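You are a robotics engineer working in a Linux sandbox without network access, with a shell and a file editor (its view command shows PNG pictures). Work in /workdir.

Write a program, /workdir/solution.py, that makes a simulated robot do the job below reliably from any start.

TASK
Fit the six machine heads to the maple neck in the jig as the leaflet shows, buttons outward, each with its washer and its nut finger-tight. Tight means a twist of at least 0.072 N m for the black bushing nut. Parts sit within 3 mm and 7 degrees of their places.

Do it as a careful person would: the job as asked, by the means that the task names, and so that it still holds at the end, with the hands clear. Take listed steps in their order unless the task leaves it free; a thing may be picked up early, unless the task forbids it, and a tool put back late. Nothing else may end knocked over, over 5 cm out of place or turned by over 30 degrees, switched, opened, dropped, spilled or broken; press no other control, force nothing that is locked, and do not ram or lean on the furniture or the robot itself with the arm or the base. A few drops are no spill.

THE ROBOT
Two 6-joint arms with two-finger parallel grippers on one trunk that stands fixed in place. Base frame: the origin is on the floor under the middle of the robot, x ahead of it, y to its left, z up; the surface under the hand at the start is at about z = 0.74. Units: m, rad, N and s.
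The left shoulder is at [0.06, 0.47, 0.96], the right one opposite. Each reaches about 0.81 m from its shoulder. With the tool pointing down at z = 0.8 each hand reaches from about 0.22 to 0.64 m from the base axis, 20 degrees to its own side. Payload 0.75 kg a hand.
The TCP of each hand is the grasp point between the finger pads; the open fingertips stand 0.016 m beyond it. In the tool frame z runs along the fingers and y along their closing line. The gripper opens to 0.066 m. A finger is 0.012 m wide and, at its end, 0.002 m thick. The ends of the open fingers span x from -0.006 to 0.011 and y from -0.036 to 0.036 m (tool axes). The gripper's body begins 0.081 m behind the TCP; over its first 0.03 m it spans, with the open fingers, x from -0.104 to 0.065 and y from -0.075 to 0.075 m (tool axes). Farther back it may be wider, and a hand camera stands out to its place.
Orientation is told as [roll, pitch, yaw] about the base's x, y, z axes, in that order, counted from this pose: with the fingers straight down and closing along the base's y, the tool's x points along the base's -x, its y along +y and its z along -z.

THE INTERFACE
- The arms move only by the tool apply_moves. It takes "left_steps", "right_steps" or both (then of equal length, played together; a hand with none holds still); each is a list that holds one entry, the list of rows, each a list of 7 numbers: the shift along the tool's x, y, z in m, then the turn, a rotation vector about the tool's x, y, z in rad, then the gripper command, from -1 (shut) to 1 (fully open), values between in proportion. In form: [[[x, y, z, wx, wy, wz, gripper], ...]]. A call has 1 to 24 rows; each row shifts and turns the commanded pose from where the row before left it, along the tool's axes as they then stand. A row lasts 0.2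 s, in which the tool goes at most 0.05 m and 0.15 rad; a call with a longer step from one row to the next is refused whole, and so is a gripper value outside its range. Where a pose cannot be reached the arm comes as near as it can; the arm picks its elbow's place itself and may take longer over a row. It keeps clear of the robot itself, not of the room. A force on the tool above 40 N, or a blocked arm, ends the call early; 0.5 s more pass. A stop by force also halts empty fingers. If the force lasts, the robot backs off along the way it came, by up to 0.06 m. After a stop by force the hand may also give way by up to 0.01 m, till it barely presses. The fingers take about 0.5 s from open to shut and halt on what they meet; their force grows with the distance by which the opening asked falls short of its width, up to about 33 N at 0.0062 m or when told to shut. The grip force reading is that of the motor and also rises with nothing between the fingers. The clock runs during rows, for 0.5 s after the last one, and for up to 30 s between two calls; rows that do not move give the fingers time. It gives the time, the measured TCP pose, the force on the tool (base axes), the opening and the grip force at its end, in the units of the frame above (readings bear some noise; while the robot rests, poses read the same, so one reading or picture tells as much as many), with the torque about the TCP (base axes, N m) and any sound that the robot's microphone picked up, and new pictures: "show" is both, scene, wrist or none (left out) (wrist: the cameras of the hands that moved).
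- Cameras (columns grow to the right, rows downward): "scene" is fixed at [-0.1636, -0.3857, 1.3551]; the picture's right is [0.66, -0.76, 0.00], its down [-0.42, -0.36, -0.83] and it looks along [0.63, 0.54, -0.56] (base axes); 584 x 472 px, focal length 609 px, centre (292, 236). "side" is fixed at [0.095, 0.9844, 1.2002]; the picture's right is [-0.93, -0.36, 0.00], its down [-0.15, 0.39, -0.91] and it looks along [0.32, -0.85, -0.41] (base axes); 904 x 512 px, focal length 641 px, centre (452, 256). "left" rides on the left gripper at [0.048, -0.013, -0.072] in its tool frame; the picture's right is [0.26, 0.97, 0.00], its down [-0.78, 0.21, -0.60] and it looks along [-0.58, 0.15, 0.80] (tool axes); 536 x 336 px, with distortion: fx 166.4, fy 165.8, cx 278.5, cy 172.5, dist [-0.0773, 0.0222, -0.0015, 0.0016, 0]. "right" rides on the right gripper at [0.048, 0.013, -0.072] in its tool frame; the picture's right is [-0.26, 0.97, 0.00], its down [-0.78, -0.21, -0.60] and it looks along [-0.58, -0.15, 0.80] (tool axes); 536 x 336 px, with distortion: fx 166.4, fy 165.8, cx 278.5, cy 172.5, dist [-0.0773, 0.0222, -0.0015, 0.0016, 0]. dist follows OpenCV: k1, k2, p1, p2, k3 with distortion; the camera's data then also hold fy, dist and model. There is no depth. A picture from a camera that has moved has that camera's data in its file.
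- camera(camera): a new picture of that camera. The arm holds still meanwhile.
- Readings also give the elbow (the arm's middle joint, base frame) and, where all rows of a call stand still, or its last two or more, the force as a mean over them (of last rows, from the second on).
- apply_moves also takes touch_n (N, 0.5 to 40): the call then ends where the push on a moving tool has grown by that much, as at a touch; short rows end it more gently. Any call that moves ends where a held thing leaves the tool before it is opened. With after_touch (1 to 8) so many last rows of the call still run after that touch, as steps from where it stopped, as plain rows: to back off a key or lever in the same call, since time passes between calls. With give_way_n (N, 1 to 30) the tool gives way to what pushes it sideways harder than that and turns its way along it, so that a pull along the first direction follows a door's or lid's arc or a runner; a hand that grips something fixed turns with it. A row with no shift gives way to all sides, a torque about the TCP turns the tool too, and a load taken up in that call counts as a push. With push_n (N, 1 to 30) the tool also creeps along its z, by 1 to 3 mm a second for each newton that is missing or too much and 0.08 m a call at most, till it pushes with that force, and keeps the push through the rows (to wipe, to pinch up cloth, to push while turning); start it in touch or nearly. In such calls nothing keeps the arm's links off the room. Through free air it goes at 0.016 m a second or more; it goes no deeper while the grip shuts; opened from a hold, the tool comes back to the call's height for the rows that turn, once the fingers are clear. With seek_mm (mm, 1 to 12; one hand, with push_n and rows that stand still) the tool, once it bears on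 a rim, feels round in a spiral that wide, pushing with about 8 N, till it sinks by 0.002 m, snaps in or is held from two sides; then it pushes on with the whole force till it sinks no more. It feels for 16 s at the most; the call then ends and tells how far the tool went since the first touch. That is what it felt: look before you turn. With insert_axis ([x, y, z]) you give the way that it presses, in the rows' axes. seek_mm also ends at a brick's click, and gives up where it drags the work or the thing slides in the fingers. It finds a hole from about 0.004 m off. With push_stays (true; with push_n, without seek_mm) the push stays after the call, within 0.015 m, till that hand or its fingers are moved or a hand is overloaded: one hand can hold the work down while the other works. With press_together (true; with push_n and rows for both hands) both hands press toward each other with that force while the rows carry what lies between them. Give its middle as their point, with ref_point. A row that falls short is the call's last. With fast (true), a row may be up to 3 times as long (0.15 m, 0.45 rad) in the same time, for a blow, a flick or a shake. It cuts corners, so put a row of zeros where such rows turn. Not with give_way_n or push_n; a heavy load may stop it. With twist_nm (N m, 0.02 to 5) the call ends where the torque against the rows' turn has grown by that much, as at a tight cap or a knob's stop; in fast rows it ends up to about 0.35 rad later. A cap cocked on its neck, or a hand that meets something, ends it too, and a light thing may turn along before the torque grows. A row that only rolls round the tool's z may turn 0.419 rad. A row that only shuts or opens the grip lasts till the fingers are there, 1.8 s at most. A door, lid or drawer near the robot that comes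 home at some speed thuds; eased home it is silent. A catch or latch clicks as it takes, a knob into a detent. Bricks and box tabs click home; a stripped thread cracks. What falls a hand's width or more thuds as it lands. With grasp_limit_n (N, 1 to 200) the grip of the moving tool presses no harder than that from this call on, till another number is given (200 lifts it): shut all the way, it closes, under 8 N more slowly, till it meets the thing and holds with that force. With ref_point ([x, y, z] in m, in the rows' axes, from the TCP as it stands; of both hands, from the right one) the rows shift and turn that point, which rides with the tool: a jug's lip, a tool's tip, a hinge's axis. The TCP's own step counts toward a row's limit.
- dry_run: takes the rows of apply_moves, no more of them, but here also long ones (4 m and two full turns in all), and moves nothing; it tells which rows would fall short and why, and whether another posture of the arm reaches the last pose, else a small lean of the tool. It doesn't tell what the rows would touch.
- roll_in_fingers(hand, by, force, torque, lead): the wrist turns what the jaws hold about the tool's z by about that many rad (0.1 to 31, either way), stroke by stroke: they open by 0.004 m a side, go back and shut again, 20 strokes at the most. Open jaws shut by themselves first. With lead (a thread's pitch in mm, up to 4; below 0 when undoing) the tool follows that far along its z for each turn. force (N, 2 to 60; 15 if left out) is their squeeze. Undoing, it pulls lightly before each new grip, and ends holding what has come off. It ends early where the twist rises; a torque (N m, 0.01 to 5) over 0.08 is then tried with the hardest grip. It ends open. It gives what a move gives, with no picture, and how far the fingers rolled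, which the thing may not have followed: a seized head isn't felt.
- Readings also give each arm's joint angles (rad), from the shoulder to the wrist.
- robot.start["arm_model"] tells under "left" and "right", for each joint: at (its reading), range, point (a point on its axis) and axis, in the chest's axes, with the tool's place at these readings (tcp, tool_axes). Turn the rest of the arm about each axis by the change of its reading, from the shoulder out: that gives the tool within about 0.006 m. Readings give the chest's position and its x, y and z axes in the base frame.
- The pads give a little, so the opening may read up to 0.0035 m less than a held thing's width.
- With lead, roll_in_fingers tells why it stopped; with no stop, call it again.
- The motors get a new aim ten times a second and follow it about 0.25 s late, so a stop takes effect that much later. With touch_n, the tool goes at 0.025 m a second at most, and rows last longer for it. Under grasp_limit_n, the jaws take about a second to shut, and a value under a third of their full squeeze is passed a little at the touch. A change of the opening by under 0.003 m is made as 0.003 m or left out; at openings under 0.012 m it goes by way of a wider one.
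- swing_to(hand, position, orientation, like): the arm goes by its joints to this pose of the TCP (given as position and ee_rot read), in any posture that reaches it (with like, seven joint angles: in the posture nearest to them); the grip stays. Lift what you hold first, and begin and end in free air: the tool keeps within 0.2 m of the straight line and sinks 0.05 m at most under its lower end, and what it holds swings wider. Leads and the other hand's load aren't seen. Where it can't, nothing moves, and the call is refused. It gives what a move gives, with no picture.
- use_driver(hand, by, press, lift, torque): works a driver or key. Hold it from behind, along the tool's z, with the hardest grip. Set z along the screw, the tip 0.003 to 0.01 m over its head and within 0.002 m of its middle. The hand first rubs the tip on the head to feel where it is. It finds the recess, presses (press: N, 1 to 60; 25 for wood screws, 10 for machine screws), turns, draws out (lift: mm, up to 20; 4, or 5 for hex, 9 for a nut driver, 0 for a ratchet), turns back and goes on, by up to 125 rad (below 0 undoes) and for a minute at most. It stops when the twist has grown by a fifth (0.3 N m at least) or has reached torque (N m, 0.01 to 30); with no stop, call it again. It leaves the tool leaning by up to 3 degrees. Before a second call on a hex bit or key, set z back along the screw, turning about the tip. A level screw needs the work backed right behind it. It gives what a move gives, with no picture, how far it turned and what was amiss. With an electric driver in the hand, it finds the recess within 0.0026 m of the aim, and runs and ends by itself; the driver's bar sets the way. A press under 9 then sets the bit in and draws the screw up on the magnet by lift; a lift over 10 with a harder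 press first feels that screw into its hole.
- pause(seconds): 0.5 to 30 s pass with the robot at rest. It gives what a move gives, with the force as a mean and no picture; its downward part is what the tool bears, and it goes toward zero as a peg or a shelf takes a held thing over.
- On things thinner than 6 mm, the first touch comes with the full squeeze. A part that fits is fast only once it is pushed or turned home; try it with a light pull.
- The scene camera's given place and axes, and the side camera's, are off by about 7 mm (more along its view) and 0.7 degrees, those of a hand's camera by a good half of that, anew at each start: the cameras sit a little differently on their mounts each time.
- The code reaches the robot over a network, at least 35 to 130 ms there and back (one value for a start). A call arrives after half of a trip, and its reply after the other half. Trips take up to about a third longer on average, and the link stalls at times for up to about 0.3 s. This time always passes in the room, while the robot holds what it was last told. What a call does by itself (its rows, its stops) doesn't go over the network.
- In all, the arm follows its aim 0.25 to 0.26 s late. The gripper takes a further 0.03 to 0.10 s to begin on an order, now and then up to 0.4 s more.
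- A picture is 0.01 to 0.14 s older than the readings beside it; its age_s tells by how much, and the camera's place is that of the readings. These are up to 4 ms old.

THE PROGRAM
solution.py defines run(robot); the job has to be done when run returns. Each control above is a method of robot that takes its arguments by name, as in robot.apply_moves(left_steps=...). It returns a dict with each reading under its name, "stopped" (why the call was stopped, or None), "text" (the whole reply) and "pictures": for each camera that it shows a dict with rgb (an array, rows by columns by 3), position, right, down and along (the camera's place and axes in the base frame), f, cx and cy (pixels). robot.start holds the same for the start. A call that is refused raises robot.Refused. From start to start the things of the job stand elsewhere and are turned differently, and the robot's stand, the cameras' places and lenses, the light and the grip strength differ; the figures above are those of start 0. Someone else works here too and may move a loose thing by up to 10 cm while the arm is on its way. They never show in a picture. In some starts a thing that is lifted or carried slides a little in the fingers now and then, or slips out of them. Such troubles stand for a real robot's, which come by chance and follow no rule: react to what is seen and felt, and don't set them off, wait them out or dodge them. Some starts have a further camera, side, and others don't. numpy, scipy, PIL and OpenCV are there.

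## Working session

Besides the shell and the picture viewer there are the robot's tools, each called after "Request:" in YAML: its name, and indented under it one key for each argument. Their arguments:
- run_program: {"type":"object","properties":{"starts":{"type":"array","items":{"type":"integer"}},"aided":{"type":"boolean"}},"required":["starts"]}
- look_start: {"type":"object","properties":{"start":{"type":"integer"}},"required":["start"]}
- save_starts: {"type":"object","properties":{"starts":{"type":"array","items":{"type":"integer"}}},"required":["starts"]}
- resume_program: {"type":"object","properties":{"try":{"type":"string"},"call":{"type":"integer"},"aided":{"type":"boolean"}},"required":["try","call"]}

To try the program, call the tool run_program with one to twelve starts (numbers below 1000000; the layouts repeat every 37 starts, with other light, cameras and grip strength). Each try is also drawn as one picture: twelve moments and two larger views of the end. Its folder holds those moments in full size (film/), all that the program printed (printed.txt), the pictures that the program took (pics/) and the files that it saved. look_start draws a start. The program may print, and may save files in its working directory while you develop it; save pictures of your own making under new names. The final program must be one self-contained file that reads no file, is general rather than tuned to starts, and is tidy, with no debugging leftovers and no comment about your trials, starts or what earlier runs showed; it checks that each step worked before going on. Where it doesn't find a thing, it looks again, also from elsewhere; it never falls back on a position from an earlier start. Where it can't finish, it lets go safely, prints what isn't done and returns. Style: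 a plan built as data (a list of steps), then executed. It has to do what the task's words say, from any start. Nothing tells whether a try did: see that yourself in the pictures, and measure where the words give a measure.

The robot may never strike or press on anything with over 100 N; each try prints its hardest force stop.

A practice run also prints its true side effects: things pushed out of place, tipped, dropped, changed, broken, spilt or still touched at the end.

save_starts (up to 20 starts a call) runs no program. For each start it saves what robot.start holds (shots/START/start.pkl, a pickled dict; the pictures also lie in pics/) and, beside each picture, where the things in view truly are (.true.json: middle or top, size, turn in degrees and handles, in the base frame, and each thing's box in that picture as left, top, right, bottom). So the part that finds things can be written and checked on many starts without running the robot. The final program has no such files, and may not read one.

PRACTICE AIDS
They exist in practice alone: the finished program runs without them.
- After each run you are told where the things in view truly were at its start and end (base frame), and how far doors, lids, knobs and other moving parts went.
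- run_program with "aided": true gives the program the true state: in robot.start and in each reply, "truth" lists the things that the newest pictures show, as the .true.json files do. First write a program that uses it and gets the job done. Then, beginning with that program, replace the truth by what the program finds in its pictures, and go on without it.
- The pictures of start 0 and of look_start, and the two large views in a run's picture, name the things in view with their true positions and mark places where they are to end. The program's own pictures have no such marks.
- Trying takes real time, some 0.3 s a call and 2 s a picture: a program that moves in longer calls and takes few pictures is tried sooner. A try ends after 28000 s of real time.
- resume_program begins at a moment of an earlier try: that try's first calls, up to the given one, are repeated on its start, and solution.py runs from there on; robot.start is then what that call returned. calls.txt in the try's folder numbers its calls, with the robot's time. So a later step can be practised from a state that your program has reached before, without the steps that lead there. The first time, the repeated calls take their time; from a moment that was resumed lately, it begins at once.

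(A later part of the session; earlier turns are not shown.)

View /workdir/v/a.png

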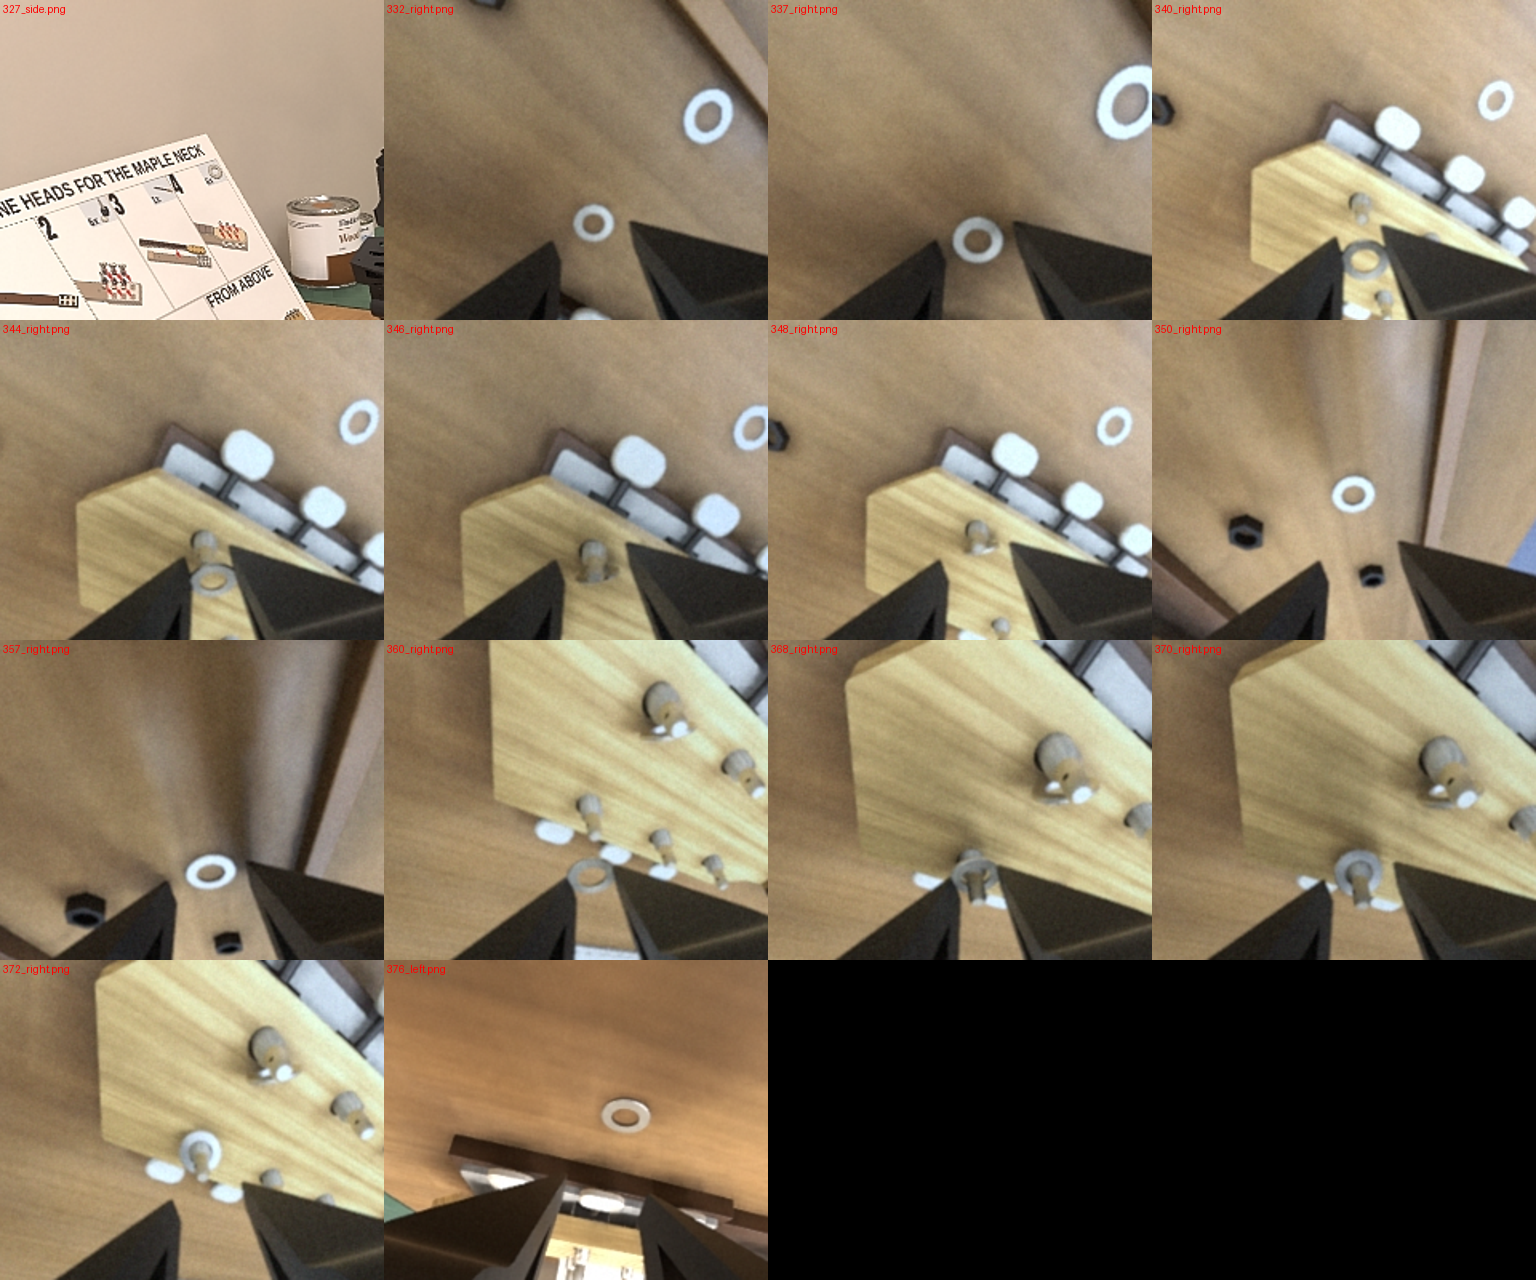

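```bash
cd /workdir; wc -l src/*.py devtools.py exp.py; cat src/a_base.py src/b_arm.py
```

```text
  105 src/a_base.py
  254 src/b_arm.py
  224 src/c_view.py
  200 src/d_parts.py
   86 src/d_partsneck.py
  112 src/e_cell.py
  163 src/f_plan.py
  110 src/g_job.py
  102 src/h_neck.py
   58 devtools.py
   54 exp.py
 1468 total
"""Fit six machine heads, the neck, six washers and six nuts in the jig.

Lengths are in metres and angles in radians. Places are given in the jig's frame: its origin lies on the
bench under the middle of the white plate, x points away from the robot, y toward the heel rest, z up.
"""
import functools
import itertools
from collections import namedtuple
from dataclasses import dataclass

import cv2
import numpy as np
from scipy.ndimage import gaussian_filter1d, map_coordinates

MM = 1e-3
DEG = np.pi / 180
UP = np.array([0.0, 0.0, 1.0])
BENCH_Z = 0.74


class Setback(Exception):
    """A step did not work out; it may be tried again."""


# ---------------------------------------------------------------------------------------------- geometry

def rot(vector):
    return cv2.Rodrigues(np.asarray(vector, float))[0]


def rotvec(matrix):
    skew = np.array([matrix[2, 1] - matrix[1, 2], matrix[0, 2] - matrix[2, 0], matrix[1, 0] - matrix[0, 1]]) / 2
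    sine, cosine = np.linalg.norm(skew), (np.trace(matrix) - 1) / 2
    if cosine < -0.99:
        return cv2.Rodrigues(np.ascontiguousarray(matrix))[0].ravel()
    return skew if sine < 1e-12 else skew * np.arctan2(sine, cosine) / sine


def rot_y(angle):
    c, s = np.cos(angle), np.sin(angle)
    return np.array([[c, 0, s], [0, 1.0, 0], [-s, 0, c]])


def rot_z(angle):
    c, s = np.cos(angle), np.sin(angle)
    return np.array([[c, -s, 0], [s, c, 0], [0, 0, 1.0]])


def frame(place=(0, 0, 0), axes=None):
    pose = np.eye(4)
    pose[:3, 3] = place
    if axes is not None:
        pose[:3, :3] = axes
    return pose


def inverse(pose):
    return frame(-pose[:3, :3].T @ pose[:3, 3], pose[:3, :3].T)


def apply(pose, points):
    return np.asarray(points, float) @ pose[:3, :3].T + pose[:3, 3]


def twist(six):
    return frame(six[:3], rot(six[3:6]))


def untwist(pose):
    return np.r_[pose[:3, 3], rotvec(pose[:3, :3])]


def shifted(pose, by):
    return frame(pose[:3, 3] + by, pose[:3, :3])


def between(a, b, share):
    turn = rotvec(a[:3, :3].T @ b[:3, :3])
    return frame(a[:3, 3] + share * (b[:3, 3] - a[:3, 3]), a[:3, :3] @ rot(share * turn))


def wrap(angle, period=2 * np.pi):
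    return (angle + period / 2) % period - period / 2


def unit(vector):
    return vector / np.linalg.norm(vector, axis=-1, keepdims=True)


def heading_of(vector):
    return np.arctan2(vector[1], vector[0])


def along(heading):
    return np.array([np.cos(heading), np.sin(heading), 0.0])


FINGERS_DOWN = np.diag([-1.0, 1.0, -1.0])


def hand_axes(heading, tilt=0.0):
    """Tool axes with a level closing line and the fingers leaning by `tilt` toward `heading`."""
    return rot_z(heading) @ rot_y(-tilt) @ FINGERS_DOWN


# -------------------------------------------------------------------------------------------------- arms

JOINTS = [0, 1, 3, 4, 5, 6]
UPPER_ARM, FOREARM, WRIST_TO_TCP = np.array([0.05955, 0.0, 0.3]), 0.3, 0.1997
TCP_TO_TIPS = frame([3.3 * MM, 0, 15.7 * MM])
FULL_OPENING = 0.066
LOWEST = np.array([-3.0, -1.7, 0.33, -2.9, -1.75, -2.98])
HIGHEST = np.array([3.0, 1.195, 2.9, 2.9, 2.12, 2.98])
NOTICED = np.array([1.0, 2.0, 2.5, 2.0, 2.0, 2.0]) * 1e-3      # joint steps below this count as standing still
STIFFNESS = 170.0                                              # N m per rad of lead, for the first three joints


def wrist_reach(q):
    return abs(0.306 * np.sin(q[1] + 0.196) + FOREARM * np.sin(q[1] + q[2]))


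class Arm:
    """One arm: its kinematics, its calibration and closed-loop moves of the point between its fingertips."""

    def __init__(self, robot, side):
        self.robot, self.side = robot, side
        mirror = 1.0 if side == "left" else -1.0
        self.signs = np.array([-mirror, 1, 1, -mirror, 1, -mirror])
        self.shoulder = np.array(robot.start["arm_model"][side]["point"][1]) + robot.start["chest position"]
        view, right = unit(np.array([-0.5765, 0.1532 * mirror, 0.8026])), np.array([0.2568 * mirror, 0.9665, 0])
        right = unit(right - view * (right @ view))
        self.mount = frame([0.048, -0.013 * mirror, -0.072], np.array([right, np.cross(view, right), view]).T)
        self.errors = np.zeros(18)                  # joint zeros, camera mount, shoulder
        self.base = frame([0, 0, -BENCH_Z])         # from the robot's base frame to the jig's
        self.opening, self.load = FULL_OPENING, 0.0
        self.read(robot.start)
        self.lead = self.dead_band(self.q)[0]       # how far the motors' aim is ahead of the readings

    # Kinematics of the readings, in the robot's base frame.

    def forward(self, q, jacobian=False):
        q = q * self.signs
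        waist = rot_z(q[0])
        elbow = self.shoulder + waist @ rot_y(q[1]) @ UPPER_ARM
        forearm = waist @ rot_y(q[1] + q[2])
        wrist = elbow + forearm[:, 2] * FOREARM
        rolled = forearm @ rot_z(q[3])
        axes = rolled @ rot_y(q[4]) @ rot_z(q[5])
        tcp = wrist + axes[:, 2] * WRIST_TO_TCP
        if not jacobian:
            return frame(tcp, axes)
        pins = np.array([UP, waist[:, 1], waist[:, 1], forearm[:, 2], rolled[:, 1], axes[:, 2]]) * self.signs[:, None]
        levers = tcp - np.array([self.shoulder, self.shoulder, elbow, wrist, wrist, wrist])
        return np.vstack([np.cross(pins, levers).T, pins.T])

    def backward(self, tcp):
        wrist = tcp[:3, 3] - tcp[:3, 2] * WRIST_TO_TCP - self.shoulder
        upper, crook = np.linalg.norm(UPPER_ARM), np.arctan2(UPPER_ARM[0], UPPER_ARM[2])
        cosine = (wrist @ wrist - upper ** 2 - FOREARM ** 2) / (2 * upper * FOREARM)
        if abs(cosine) > 1:
            return None
        bend, waist = np.arccos(cosine), heading_of(wrist)
        lift = (np.arctan2(np.hypot(*wrist[:2]), wrist[2]) - crook
                - np.arctan2(FOREARM * np.sin(bend), upper + FOREARM * cosine))
        rest = (rot_z(waist) @ rot_y(lift + bend + crook)).T @ tcp[:3, :3]
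        return self.signs * [waist, lift, bend + crook, np.arctan2(rest[1, 2], rest[0, 2]),
                             np.arccos(np.clip(rest[2, 2], -1, 1)), np.arctan2(rest[2, 1], -rest[2, 0])]

    def read(self, reply):
        self.reply = reply
        roll, pitch, yaw = reply[self.side + "_ee_rot"]
        axes = rot_z(yaw) @ rot_y(pitch) @ rot([roll, 0, 0]) @ FINGERS_DOWN
        q = np.array(reply[self.side + "_joint angles"])[JOINTS]
        rough = self.forward(q)
        miss = np.r_[reply[self.side + "_position"] - rough[:3, 3], rotvec(axes @ rough[:3, :3].T)]
        weights = np.array([10, 10, 10, 1, 1, 1.0])
        system = np.vstack([self.forward(q, True) * weights[:, None], np.eye(6)])
        self.q = q + np.linalg.lstsq(system, np.r_[miss * weights, np.zeros(6)], rcond=None)[0]
        self.width = reply[self.side + "_gripper_width"]

    # Calibrated poses, in the jig's frame.

    def footing(self, errors):
        return frame(self.shoulder) @ twist(errors[12:]) @ frame(-self.shoulder)

    def camera_pose(self, q, errors, base):
        return base @ self.footing(errors) @ self.forward(q + errors[:6]) @ self.mount @ twist(errors[6:12])

    def pose_at(self, q):
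        return self.base @ self.footing(self.errors) @ self.forward(q + self.errors[:6]) @ TCP_TO_TIPS

    @property
    def pose(self):
        return self.pose_at(self.q)

    @property
    def root(self):
        return apply(self.base, self.shoulder)

    def solve(self, pose, slack=0.0):
        """The joint readings that put the fingertips at `pose`, or None where it is out of reach."""
        q = self.backward(inverse(self.base @ self.footing(self.errors)) @ pose @ inverse(TCP_TO_TIPS))
        if q is None:
            return None
        q = wrap(q - self.errors[:6])
        fits = (q >= LOWEST - slack).all() and (q <= HIGHEST + slack).all() and q[4] > 0.12 - slack
        return q if fits else None

    def joints_for(self, pose):
        q = self.solve(pose, slack=0.025)
        if q is None:
            raise Setback(f"the {self.side} hand does not reach {np.round(pose[:3, 3], 3)}")
        return q

    # Moves.

    def dead_band(self, q):
        """The middle and the half width of the range of leads in which friction holds each joint still."""
        reach, load = wrist_reach(q), self.load
        return (np.array([0, -44 * reach - 2.0 * load, -6 - 0.9 * load, 0, -4, 0]) * 1e-3,
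                np.array([2.4, 2.5 + 25 * reach + 0.7 * load, 5.5, 2.6, 3.5, 2.4]) * 1e-3)

    def efforts(self):
        """The torques of the first three motors beyond the arm's own weight, from the force reading."""
        slopes, lever = self.forward(self.q, True), -WRIST_TO_TCP * self.forward(self.q)[:3, 2]
        force = self.reply.get(self.side + "_mean force") if not self.reply.get("stopped") else None
        return (slopes[:3].T + np.cross(slopes[3:].T, lever))[:3] @ (force or self.reply[self.side + "_ft_force"])

    def rows(self, aims):
        grip = 2 * self.opening / FULL_OPENING - 1
        poses = [self.forward(q) for q in [self.q + self.lead, *aims]]
        return [[*map(float, untwist(inverse(a) @ b)), float(grip)] for a, b in zip(poses, poses[1:])]

    def took(self, reply, aim, free):
        """Take in a reply. In free air the joints' dead bands tell how far the aim can be from the readings."""
        before = self.q
        self.read(reply)
        self.lead = aim - self.q
        (droop, friction), moved = self.dead_band(self.q), self.q - before
        if reply["stopped"]:
            self.lead = droop - np.r_[self.efforts() / STIFFNESS, 0, 0, 0] + self.load * np.array([0, 2.0, 0.9, 0, 0, 0]) * 1e-3
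        elif free:
            sliding = np.abs(moved) > 3 * NOTICED
            self.lead += 0.4 * sliding * (droop + friction * np.sign(moved) - self.lead)
            self.lead = np.clip(self.lead, droop - friction - 0.008, droop + friction + 0.008)

    def play(self, aims, free=True, look=False, **options):
        """Send the motors through `aims`, one a row."""
        aims = list(aims)
        while aims:
            batch, aims = aims[:24], aims[24:]
            show = {"show": "wrist"} if look and not aims else {}
            reply = self.robot.apply_moves(**{self.side + "_steps": [self.rows(batch)]}, **show, **options)
            self.took(reply, batch[-1], free)
            if reply["stopped"]:
                break
        return self.reply["stopped"]

    def line(self, goals, stride, start=None):
        """Joint readings along straight lines through the fingertip poses `goals`."""
        path = [self.q if start is None else start]
        for goal in goals:
            first, start, last = path[-1], self.pose_at(path[-1]), self.joints_for(goal)
            step = untwist(inverse(start) @ goal)
            count = int(np.ceil(max(np.linalg.norm(step[:3]) / stride, np.linalg.norm(step[3:]) / 0.1, 1e-3)))
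            for share in np.arange(1, count + 1) / count:
                q = self.solve(between(start, goal, share), slack=0.025)
                path.append(first + share * (last - first) if q is None else q)
        return path[1:]

    def arc(self, end, height):
        """Joint readings on the joints' direct way to `end`, kept above `height`."""
        lever, path = np.abs(end - self.q), []
        count = int(np.ceil(max(lever @ [0.6, 0.5, 0.3, 0.15, 0.15, 0] / 0.045, lever[3:].sum() / 0.13, 1e-3)))
        for q in np.linspace(self.q, end, count + 1)[1:]:
            pose = self.pose_at(q)
            raised = self.solve(shifted(pose, max(0.0, height - pose[2, 3]) * UP))
            path.append(q if raised is None or np.abs(raised - q).max() > 0.8 else raised)
        return path

    def aims_along(self, path):
        """Aims that lead through the joint readings `path`, each pushed ahead by the friction to be met."""
        droop, friction = self.dead_band(self.q)
        aims, anchor, push = [], self.q.copy(), np.clip((self.lead - droop) / friction, -1, 1)
        for q in path:
            moving, (droop, friction) = np.abs(q - anchor) > NOTICED, self.dead_band(q)
            push, anchor = np.where(moving, np.sign(q - anchor), push), np.where(moving, q, anchor)
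            aims.append(q + droop + push * friction)
        return self.in_rows(aims)

    def in_rows(self, aims):
        """Keep aims within the joints' ranges and split steps that are too long for one row."""
        rows, last = [], self.q + self.lead
        for aim in aims:
            aim = np.clip(aim, LOWEST - 0.06, HIGHEST + 0.025)
            step = untwist(inverse(self.forward(last)) @ self.forward(aim))
            count = int(max(np.linalg.norm(step[:3]) / 0.045, np.linalg.norm(step[3:]) / 0.135)) + 1
            rows += list(np.linspace(last, aim, count + 1)[1:])
            last = aim
        return rows

    def follow(self, path, rest=0, **options):
        aims = self.aims_along(path)
        return self.play(aims + aims[-1:] * rest, **options)

    def move(self, *goals, stride=0.03, **options):
        return self.follow(self.line(goals, stride), **options)

    def hold(self, rows=1, **options):
        return self.play([self.q + self.lead] * rows, **options)

    def settle(self, goal, across=0.6 * MM, height=2.0 * MM, turn=1.0 * DEG, tries=10):
        """Close in on `goal` until the readings say that the fingertips are there."""
        target = self.joints_for(goal)
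        for _ in range(tries):
            pose = self.pose
            miss, askew = goal[:3, 3] - pose[:3, 3], rotvec(goal[:3, :3] @ pose[:3, :3].T)
            if np.hypot(*miss[:2]) < across and abs(miss[2]) < height and np.linalg.norm(askew) < turn:
                return True
            step = self.fewest_joints(target - self.q, across, height, turn)
            droop, friction = self.dead_band(self.q)
            aim = self.q + np.where(step != 0, step + droop + friction * np.sign(step),
                                    np.clip(self.lead, droop - 0.5 * friction, droop + 0.5 * friction))
            stuck = self.q
            self.play(self.in_rows([aim]))
            refused = (step != 0) & ((self.q - stuck) * np.sign(step) < 0.3 * np.abs(step))
            self.lead -= refused * np.sign(step) * 0.3 * friction
        return False

    def fewest_joints(self, miss, across, height, turn):
        """The joint step that best makes up for the joint error `miss`, counting each joint that moves as a risk."""
        weights = 1 / np.array([across, across, height, turn, turn, turn])
        effect = self.forward(self.q, True) * weights[:, None]
        wanted, scatter = effect @ miss, np.sum((effect * NOTICED) ** 2, axis=0)
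        options = []
        for used in itertools.product((False, True), repeat=6):
            used, step = np.array(used), np.zeros(6)
            if used.any():
                part = effect[:, used]
                step[used] = np.linalg.solve(part.T @ part + 200 * np.eye(used.sum()), part.T @ wanted)
                options.append((np.sum((wanted - effect @ step) ** 2) + 0.3 * scatter[used].sum(), step))
        return min(options, key=lambda option: option[0])[1]

    def grip(self, opening, force=None, **options):
        self.opening = opening
        if force:
            options["grasp_limit_n"] = force
        self.hold(free=False, **options)
        return self.width

    def look(self):
        """A picture from the hand's camera, taken at rest."""
        self.hold(2, free=False, look=True)
        return self.seen()

    def seen(self):
        return View(self.reply["pictures"][self.side], self)
```

```bash
cd /workdir; cat src/c_view.py src/d_parts.py
```

```text
# ------------------------------------------------------------------------------------------------ cameras

def finger_corners(width, side, length=0.025):
    """The corners of a finger's end piece, in the frame of the fingertips."""
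    corners = []
    for back in (0.0, length):
        inner, outer = width / 2 + 0.095 * back, width / 2 + 1.65 * MM + 0.438 * back
        corners += [[x, side * y, -back] for y in (inner, outer) for x in (4.93 * MM + 0.203 * back, -4.93 * MM - 0.351 * back)]
    return np.array(corners)


def sample(image, pixels):
    return map_coordinates(image, [pixels[..., 1], pixels[..., 0]], order=1, cval=np.nan)


class View:
    """A picture from a hand's camera, with the pose from which it was taken."""

    def __init__(self, picture, arm):
        self.rgb = np.asarray(picture["rgb"])
        self.focal = np.array([picture["f"], picture.get("fy", picture["f"])])
        self.centre = np.array([picture["cx"], picture["cy"]]) - 0.5
        self.dist = np.array(picture.get("dist", np.zeros(5)), float)
        self.arm, self.q, self.width = arm, arm.q.copy(), arm.width
        self.locate()

    def locate(self):
        self.pose = self.arm.camera_pose(self.q, self.arm.errors, self.arm.base)
        self.tips = self.arm.pose_at(self.q)

    def tones(self):
        """Channels in which black, white, bare metal and maple stand out from the bench."""
        red, green, blue = np.moveaxis(self.rgb + np.float32(12), -1, 0)
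        return {"black": red, "white": blue, "steel": blue / red, "maple": (red + green) / 2}

    def clear(self):
        """1 where the fingers are not in the way, else 0."""
        mask = np.ones(self.rgb.shape[:2], np.uint8)
        for side in (-1, 1):
            shape = np.vstack([finger_corners(self.width, side, back) for back in (0.02, 0.045, 0.07)])
            cv2.fillConvexPoly(mask, cv2.convexHull(self.project(apply(self.tips, shape)).astype(np.int32)), 0)
        mask[int(0.8 * len(mask)):] = 0
        return cv2.erode(mask, np.ones((5, 5), np.uint8))

    def sees(self, points):
        ahead = (points - self.pose[:3, 3]) @ self.pose[:3, 2] > 0.02
        return ahead & (np.nan_to_num(sample(self.clear, self.project(points))) > 0.5)

    def project(self, points, pose=None):
        pose = self.pose if pose is None else pose
        local = (np.asarray(points, float) - pose[:3, 3]) @ pose[:3, :3]
        depth = np.maximum(local[..., 2], 1e-4)
        x, y = np.clip(local[..., 0] / depth, -9, 9), np.clip(local[..., 1] / depth, -9, 9)
        k1, k2, p1, p2, k3 = self.dist
        r2 = x * x + y * y
        scale = 1 + r2 * (k1 + r2 * (k2 + r2 * k3))
        bent = [x * scale + 2 * p1 * x * y + p2 * (r2 + 2 * x * x), y * scale + p1 * (r2 + 2 * y * y) + 2 * p2 * x * y]
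        return np.clip(np.stack(bent, -1) * self.focal + self.centre, -5000, 5000)

    def from_above(self, image, xs, ys, height):
        """`image` as it lies on a level plane; rows go with `xs` and columns with `ys`."""
        x, y = np.meshgrid(xs, ys, indexing="ij")
        pixels = self.project(np.stack([x, y, np.full_like(x, height)], -1)).astype(np.float32)
        return cv2.remap(image, pixels[..., 0], pixels[..., 1], cv2.INTER_LINEAR)

    def across(self, points, tangents, outward, pose=None):
        """Where edges of a model lie in the picture, and their outward normals there."""
        pixels = self.project(points, pose)
        way = self.project(points + 1e-4 * tangents, pose) - pixels
        normals = np.c_[way[:, 1], -way[:, 0]] / (np.linalg.norm(way, axis=1, keepdims=True) + 1e-12)
        return pixels, normals * np.sign(np.sum((self.project(points + 1e-4 * outward, pose) - pixels) * normals, 1))[:, None]


def edges(image, pixels, normals, span, sign=1):
    """Near each pixel, the steepest fall of `image` along its normal (with `sign` -1, the steepest rise).

    Gives the places found, the values before and after them, and which of them are sound.
    """
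    steps = np.arange(-span - 2, span + 2.01, 0.25)
    values = sample(image, pixels[:, None] + steps[None, :, None] * normals[:, None])
    sound = np.isfinite(values).all(1)
    values = np.nan_to_num(values)
    fall = -sign * gaussian_filter1d(values, 2.5, axis=1, order=1)
    each, peak = np.arange(len(pixels)), fall[:, 8:-8].argmax(1) + 8
    before, top, after = fall[each, peak - 1], fall[each, peak], fall[each, peak + 1]
    offset = steps[peak] + 0.25 * np.clip(0.5 * (before - after) / np.minimum(before - 2 * top + after, -1e-9), -1, 1)
    sound &= (top >= before) & (top >= after) & (top > 0)
    return pixels + offset[:, None] * normals, values[each, peak - 7], values[each, peak + 7], sound


def refine(misses, start, prior, softness, rounds=3):
    """Robust Gauss-Newton. `prior` is (centre, spread) of the parameters; gives them and their information."""
    values, (centre, spread) = np.array(start, float), prior
    for _ in range(rounds):
        miss = misses(values)
        slopes = np.array([(misses(values + step) - miss) / 1e-6 for step in 1e-6 * np.eye(len(values))]).T
        weighted = slopes.T / (1 + (miss / softness) ** 2) / softness ** 2
        information = weighted @ slopes + np.diag(1 / np.square(spread))
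        values -= np.linalg.solve(information, weighted @ miss + (values - centre) / np.square(spread))
    return values, information


# ------------------------------------------------------------------------------- the plate and calibration

PLATE_SIZE, PLATE_TOP, POCKET_SIZE = np.array([0.090, 0.140]), 0.016, np.array([0.025, 0.021])
POCKETS = [np.array([x, y, 0.0]) for x in (0.024, -0.024) for y in (-0.042, 0.0, 0.042)]


def rectangle(centre, size, count, margin):
    """Points on the sides of a level rectangle, with their outward normals."""
    points, normals = [], []
    for axis, sign, share in itertools.product((0, 1), (-1, 1), np.linspace(-1, 1, count)):
        normal, offset = np.zeros(3), np.zeros(3)
        normal[axis], offset[1 - axis] = sign, share * (size[1 - axis] / 2 - margin)
        points.append(centre + offset + normal * size[axis] / 2)
        normals.append(normal)
    return np.array(points), np.array(normals)


def plate_edges():
    rim = rectangle(np.zeros(3), PLATE_SIZE, 24, 7 * MM)
    holes = [rectangle(pocket, POCKET_SIZE, 6, 3 * MM) for pocket in POCKETS]
    points = np.vstack([rim[0], *[hole[0] for hole in holes]]) + PLATE_TOP * UP
    return points, np.vstack([rim[1], *[-hole[1] for hole in holes]])


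def spot_plate(view, xs, ys):
    """Search the stretch of bench `xs` by `ys` for the plate; gives the match's score and the plate's frame."""
    step = xs[1] - xs[0]
    flat = view.from_above(view.tones["white"] / np.percentile(view.tones["white"], 99.5), xs, ys, PLATE_TOP)
    flat = np.maximum(flat, 0.3).astype(np.float32) + np.indices(flat.shape).sum(0).astype(np.float32) % 2 * 0.02
    rows, columns = int(0.056 / step), int(0.08 / step)
    grid = np.stack(np.meshgrid(np.arange(-rows, rows + 1), np.arange(-columns, columns + 1), indexing="ij"), -1) * step
    best = (0.0, None)
    for yaw, scale in itertools.product(np.arange(-12, 13, 4) * DEG, (0.93, 1.0, 1.07)):
        local = grid @ rot_z(yaw)[:2, :2] / scale
        white = (np.abs(local) < PLATE_SIZE / 2).all(-1)
        for pocket in POCKETS:
            white &= ~(np.abs(local - pocket[:2]) < POCKET_SIZE / 2).all(-1)
        pattern = cv2.GaussianBlur(white.astype(np.float32), (0, 0), 2 * MM / step)
        _, score, _, (j, i) = cv2.minMaxLoc(cv2.matchTemplate(flat, pattern, cv2.TM_CCOEFF_NORMED))
        if score > best[0]:
            best = (score, frame([xs[i + rows], ys[j + columns], 0], rot_z(yaw)))
    return best


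def fit_plate(view, pose, spans=(6, 4, 3, 2, 2)):
    """The camera's pose from the plate's edges, with its information matrix; None if too few edges fit."""
    points, outward = plate_edges()
    for span in spans:
        pixels, normals = view.across(points, np.cross(outward, UP), outward, pose)
        found, inside, outside, sound = edges(view.tones["white"] - 12, pixels, normals, span)
        white = np.percentile(inside, 80)
        sound &= (inside > 0.7 * white) & (outside < 0.7 * inside) & (outside > 0.15 * white)
        if sound.sum() < 50:
            return None

        def misses(x):
            return np.sum((view.project(points[sound], pose @ twist(x)) - found[sound]) * normals[sound], 1) + x[6]

        spread = np.r_[[0.02] * 3, [0.01 * (7 - span)] * 3, 0.3]
        change, information = refine(misses, np.zeros(7), (np.zeros(7), spread), span / 5)
        agreeing = np.sum(np.abs(misses(change)) < 0.4)
        pose = pose @ twist(change)
    if agreeing < max(50, 0.7 * sound.sum()):
        return None
    return pose, np.linalg.inv(np.linalg.inv(information)[:6, :6] + np.diag(np.r_[[0.15 * MM] * 3, [1e-3] * 3] ** 2))


def fit_fingers(views):
    """The camera's place on the hand, from the outline of the fingers, with its information matrix."""
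    arm = views[0].arm
    mount, values = inverse(TCP_TO_TIPS) @ arm.mount, np.r_[arm.errors[6:12], 0]
    for span in (4, 3, 2, 2):
        pose, outlines = mount @ twist(values), []
        for view, side in itertools.product(views, (-1, 1)):
            corners = finger_corners(view.width, side)
            hull = cv2.convexHull(view.project(corners, pose).astype(np.float32), returnPoints=False).ravel()
            for i, j in zip(hull, np.roll(hull, -1)):
                if min(i, j) < 4:
                    points = np.linspace(corners[i], corners[j], 14)[1:-1]
                    tangents = np.tile(unit(corners[j] - corners[i]), (12, 1))
                    pixels, normals = view.across(points, tangents, points - corners.mean(0), pose)
                    found, inside, outside, sound = edges(view.rgb.max(2).astype(np.float32), pixels, normals, span, -1)
                    sound &= (inside < 85) & (outside - inside > 45)
                    outlines.append((points[sound], found[sound], normals[sound]))
        points, found, normals = map(np.vstack, zip(*outlines))

        def misses(x):
            return np.sum((views[0].project(points, mount @ twist(x)) - found) * normals, 1) + x[6]

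        values, information = refine(misses, values, (np.zeros(7), np.r_[[0.01] * 3, [0.02] * 3, 0.1]), span / 5)
    spread = np.linalg.inv(information)[:6, :6] + np.diag(np.r_[[0.15 * MM] * 3, [2e-3] * 3] ** 2)
    return values[:6], np.linalg.inv(spread)


ERROR_SPREAD = np.r_[[0.015] * 3, [0.04] * 3, [6 * MM] * 3, [0.008] * 3, [0.7 * MM] * 3, [0.006, 0.006, 0.001]]


def calibrate(arms, sightings, mounts):
    """Fit the jig's place and both arms' errors to the `sightings` of the plate and the `mounts` seen."""
    roots = [np.linalg.cholesky(information).T for _, _, information in sightings]

    def unpack(x):
        return inverse(frame(x[:3], rot_z(x[3]))), {arm: x[4 + 18 * i:22 + 18 * i] for i, arm in enumerate(arms)}

    def misses(x):
        base, errors = unpack(x)
        parts = [root @ untwist(inverse(pose) @ view.arm.camera_pose(view.q, errors[view.arm], base))
                 for root, (view, pose, _) in zip(roots, sightings)]
        parts += [np.linalg.cholesky(information).T @ (errors[arm][6:12] - mount) for arm, (mount, information) in mounts.items()]
        return np.concatenate([*parts, *[errors[arm] / ERROR_SPREAD for arm in arms], [(x[2] - BENCH_Z) / (2 * MM)]])

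    jig = inverse(arms[0].base)
    start = np.concatenate([jig[:3, 3], [heading_of(jig[:, 0])], *[arm.errors for arm in arms]])
    for softness in (30.0, 3.0):
        start, _ = refine(misses, start, (start, np.ones(len(start))), softness)
    base, errors = unpack(start)
    for arm in arms:
        arm.base, arm.errors = base, errors[arm]



# ------------------------------------------------------------------------------------------ the small parts

Piece = namedtuple("Piece", "corners tone hole", defaults=(None, False))
Kind = namedtuple("Kind", "name pieces period radius height")
SIGN = {"black": -1, "white": 1, "steel": 1, "maple": 1}


def prism(outline, *heights):
    return np.array([[x, y, z] for z in heights for x, y in outline]) * MM


def ring(radius, count=16):
    return [radius * along(angle)[:2] for angle in np.arange(count) * 2 * np.pi / count]


def rounded(x0, x1, half, radius):
    return [[(x0 + x1) / 2 + np.sign(x) * ((x1 - x0) / 2 - radius) + x, np.sign(y) * (half - radius) + y]
            for x, y in np.array(ring(radius, 12)) @ rot_z(15 * DEG)[:2, :2]]


def head_pieces(sunk=0.4):
    return [Piece(prism(rounded(-10, 14, 10, 2.5), sunk, 11.8), "black"),
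            Piece(prism(rounded(26.6, 42, 10.7, 7), 7.5, 9.9), "white"),
            Piece(prism([[14, -2], [14, 2], [27, -2], [27, 2]], 6.7, 10.7)),
            Piece(prism(ring(4.5), 12, 35.5), "steel"),
            Piece(prism(ring(3.0), 35.5, 46.5))]


BUTTON = np.array([34.3, 0, 8.7]) * MM
HEAD = Kind("machine head", head_pieces(), 2 * np.pi, 17 * MM, 47 * MM)
WASHER = Kind("washer", [Piece(prism(ring(9.0, 24), 0, 2), "steel"), Piece(prism(ring(5.0), 1), "steel", True)], 0, 9 * MM, 2 * MM)
NUT = Kind("nut", [Piece(prism(ring(8.08, 6), 0, 7), "black")], np.pi / 3, 8.1 * MM, 7 * MM)


@dataclass(eq=False)
class Part:
    """A part's frame has its origin on its axis and underside; a head's x points to its button."""
    kind: Kind
    pose: np.ndarray
    quality: float = 0.0

    @property
    def place(self):
        return self.pose[:3, 3]

    @property
    def yaw(self):
        return heading_of(self.pose[:, 0])

    @property
    def lean(self):
        return np.arccos(min(1.0, abs(self.pose[2, 2])))


def outlines(view, pieces, pose, hidden_by=()):
    """For each piece with a tone: the points of its visible silhouette, their pixels and the normals there."""
    corners = [apply(pose, piece.corners) for piece in pieces] + list(hidden_by)
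    flat = [view.project(points) for points in corners]
    hulls = [cv2.convexHull(pixels.astype(np.float32), returnPoints=False).ravel() for pixels in flat]
    covers = [pixels[hull].astype(np.float32) for pixels, hull in zip(flat, hulls)]
    hollow = [piece.hole for piece in pieces] + [False] * len(hidden_by)
    for index, piece in enumerate(pieces):
        if piece.tone is None:
            continue
        hull = hulls[index]
        sides = flat[index][np.roll(hull, -1)] - flat[index][hull]
        ends = np.r_[0, np.cumsum(np.linalg.norm(sides, axis=1) + 1e-9)]
        spots = np.linspace(0, ends[-1], int(np.clip(ends[-1] / 2, 12, 60)), endpoint=False)
        side = np.searchsorted(ends, spots, "right") - 1
        share = ((spots - ends[side]) / np.diff(ends)[side])[:, None]
        points = piece.corners[hull][side] * (1 - share) + piece.corners[np.roll(hull, -1)][side] * share
        normals = unit(np.c_[sides[side, 1], -sides[side, 0]] + 1e-12) * (-1 if piece.hole else 1)
        pixels, shown = view.project(apply(pose, points)), view.sees(apply(pose, points))
        for other, cover in enumerate(covers):
            if other != index and not hollow[other] and not (piece.hole and other < len(pieces)):
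                shown &= np.array([cv2.pointPolygonTest(cover, pixel, True) for pixel in pixels.tolist()]) < -1.5
        if shown.any():
            yield piece.tone, points[shown], pixels[shown], normals[shown]


def contrast(tone, inside, outside):
    return np.nan_to_num(SIGN[tone] * (inside - outside) / (inside + outside + 1e-9))


def seek(view, part, radius, yaws=(0.0,), hidden_by=()):
    """Slide and turn the part's silhouette over the picture; gives the best contrast and the pose for it."""
    steps = np.arange(-radius, radius + 1e-9, max(MM, radius / 12))
    shifts = np.array([[x, y, 0] for x in steps for y in steps if np.hypot(x, y) <= radius + 1e-9])
    slides = (view.project(part.place + shifts) - view.project(part.place))[:, None]
    best = (-1.0, part.pose)
    for yaw in yaws:
        pose, scores = frame(part.place, rot_z(yaw) @ part.pose[:3, :3]), []
        for tone, _, pixels, normals in outlines(view, part.kind.pieces, pose, hidden_by):
            inside, outside = (sample(view.tones[tone], pixels + way * normals + slides) for way in (-1.3, 1.8))
            scores.append(np.tanh(contrast(tone, inside, outside) / 0.2))
        if scores:
            score = np.hstack(scores).sum(1) / max(12, sum(each.shape[1] for each in scores))
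            best = max(best, (score.max(), shifted(pose, shifts[score.argmax()])), key=lambda each: each[0])
    return best


ON_BENCH = np.r_[5 * MM, 5 * MM, 0.5 * MM, 0.002, 0.002, 0.2]
ANY_WAY = np.r_[5 * MM, 5 * MM, 5 * MM, 0.3, 0.3, 0.3]


def fit_part(views, part, spread, spans=(3, 2, 1.5, 1), hidden_by=(), axes=np.eye(3), trace=outlines):
    """The part's pose from its silhouettes. `spread` is the doubt of each shift and turn along `axes`."""
    def posed(x):
        return frame(part.place + axes @ x[:3], rot(axes @ x[3:6]) @ part.pose[:3, :3])

    values, spread = np.zeros(10), np.r_[spread, [0.25] * 4]
    for span in spans:
        marks, expected = [], 0
        for view in views:
            for tone, points, pixels, normals in trace(view, part.kind.pieces, posed(values), hidden_by):
                found, inside, outside, sound = edges(view.tones[tone], pixels, normals, span, SIGN[tone])
                sound &= contrast(tone, inside, outside) > 0.07
                marks.append((view, points[sound], found[sound], normals[sound], 6 + list(SIGN).index(tone)))
                expected += len(points)
        if sum(len(mark[1]) for mark in marks) < 8:
            return Part(part.kind, part.pose)

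        def misses(x):
            pose = posed(x)
            return np.concatenate([np.sum((view.project(apply(pose, points)) - found) * normals, 1) + x[bias]
                                   for view, points, found, normals, bias in marks])

        values, _ = refine(misses, values, (np.zeros(10), spread), max(0.5, span / 3), rounds=2)
    return Part(part.kind, posed(values), np.sum(np.abs(misses(values)) < 0.7) / max(expected, 14))


def hints(view, xs, ys):
    """Spots in the stretch of bench `xs` by `ys` that look like a nut, a washer or a head's button."""
    step = xs[1] - xs[0]
    grid = np.stack(np.meshgrid(xs, ys, [0.0], indexing="ij"), -1)[:, :, 0]
    rays = grid - view.pose[:3, 3]
    usable = (view.from_above(view.clear, xs, ys, 0.0) > 0) & (unit(rays)[..., 2] < -0.55) & (np.linalg.norm(rays, axis=-1) < 0.33)
    usable = cv2.erode((usable & (rays @ view.pose[:3, 2] > 0.02)).astype(np.uint8), np.ones((17, 17), np.uint8))

    def around(tone, height, radius):
        flat = cv2.GaussianBlur(view.from_above(view.tones[tone], xs, ys, height * MM), (0, 0), 0.7 * MM / step)
        return np.array([np.roll(flat, np.round(offset * MM / step).astype(int), (0, 1)) for offset in ring(radius, 12)])

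    def standing_out(tone, inside, outside):
        return np.sort(contrast(tone, inside, outside), 0)[2:7].mean(0)

    metal, surround = around("steel", 1, 7), around("steel", 4, 13)
    wood = np.median(surround, 0) < 0.87
    colourless = contrast("steel", around("steel", 8, 4.5).mean(0), np.median(surround, 0)) > 0.06
    for kind, least, score in [(NUT, 0.2, standing_out("black", around("black", 3.5, 5.5), around("black", 3.5, 13))),
                               (WASHER, 0.06, standing_out("steel", metal, np.maximum(surround, around("steel", 1, 1)))),
                               (HEAD, 0.18, standing_out("white", around("white", 8, 4.5), around("white", 8, 15)) * colourless)]:
        score = score * usable * wood
        for i, j in np.argwhere((score > least) & (score == cv2.dilate(score, np.ones((13, 13), np.uint8)))):
            yield score[i, j], kind, grid[i, j]


def good_views(views, place, count=3):
    """The views that have `place` close by, from above and clear of the fingers."""
    def merit(view):
        ray = view.pose[:3, 3] - place
        return ray[2] / (ray @ ray)
    around = place + prism(ring(11, 6), 4)
    return sorted((view for view in views if view.sees(around).all() and merit(view) > 1.6), key=merit, reverse=True)[:count]


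def identify(views, kind, place):
    """The part of this kind that best explains the hint at `place`."""
    if kind is HEAD:
        yaws = np.arange(0, 360, 10) * DEG
        bodies = np.array([place - rot_z(yaw) @ (BUTTON * [1, 0, 0]) for yaw in yaws])
        darkness = [np.nan_to_num(sample(views[0].tones["black"], views[0].project(body + rot_z(yaw) @ [8 * MM, 0, 0] + prism(ring(5), 9))),
                                  nan=255).mean() for body, yaw in zip(bodies, yaws)]
        guesses = [Part(HEAD, frame(bodies[i], rot_z(yaws[i]))) for i in np.argsort(darkness)[:6]]
    else:
        guesses = [Part(kind, frame(place, rot_z(yaw))) for yaw in ((0.0, 0.35, 0.7) if kind is NUT else (0.0,))]
    score, pose = max((seek(views[0], guess, 3 * MM) for guess in guesses), key=lambda each: each[0])
    if score < 0.3:
        return Part(kind, pose)
    part = fit_part(views, Part(kind, pose), ON_BENCH * [1, 1, 4, 1, 1, 1])
    return fit_part(views, part, ANY_WAY) if kind is WASHER else part


def find_parts(views, xs, ys):
    """All heads, washers and nuts that the views show in the stretch of bench `xs` by `ys`."""
    tried, parts = [], []
    for _, kind, place in sorted((hint for view in views for hint in hints(view, xs, ys)), key=lambda hint: -hint[0]):
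        seen_by = good_views(views, place)
        if seen_by and not any(kind is other and np.linalg.norm(place - spot) < 8 * MM for other, spot in tried):
            tried.append((kind, place))
            parts.append(identify(seen_by, kind, place))
    kept = []
    for part in sorted(parts, key=lambda part: (part.kind is not HEAD, -part.quality)):
        taken = [(other.place, 0.8 * other.kind.radius) for other in kept]
        taken += [(apply(other.pose, BUTTON), 8 * MM) for other in kept if other.kind is HEAD]
        if part.quality > 0.62 and all(np.hypot(*(part.place - spot)[:2]) > radius + 4 * MM for spot, radius in taken):
            kept.append(part)
    return kept
```

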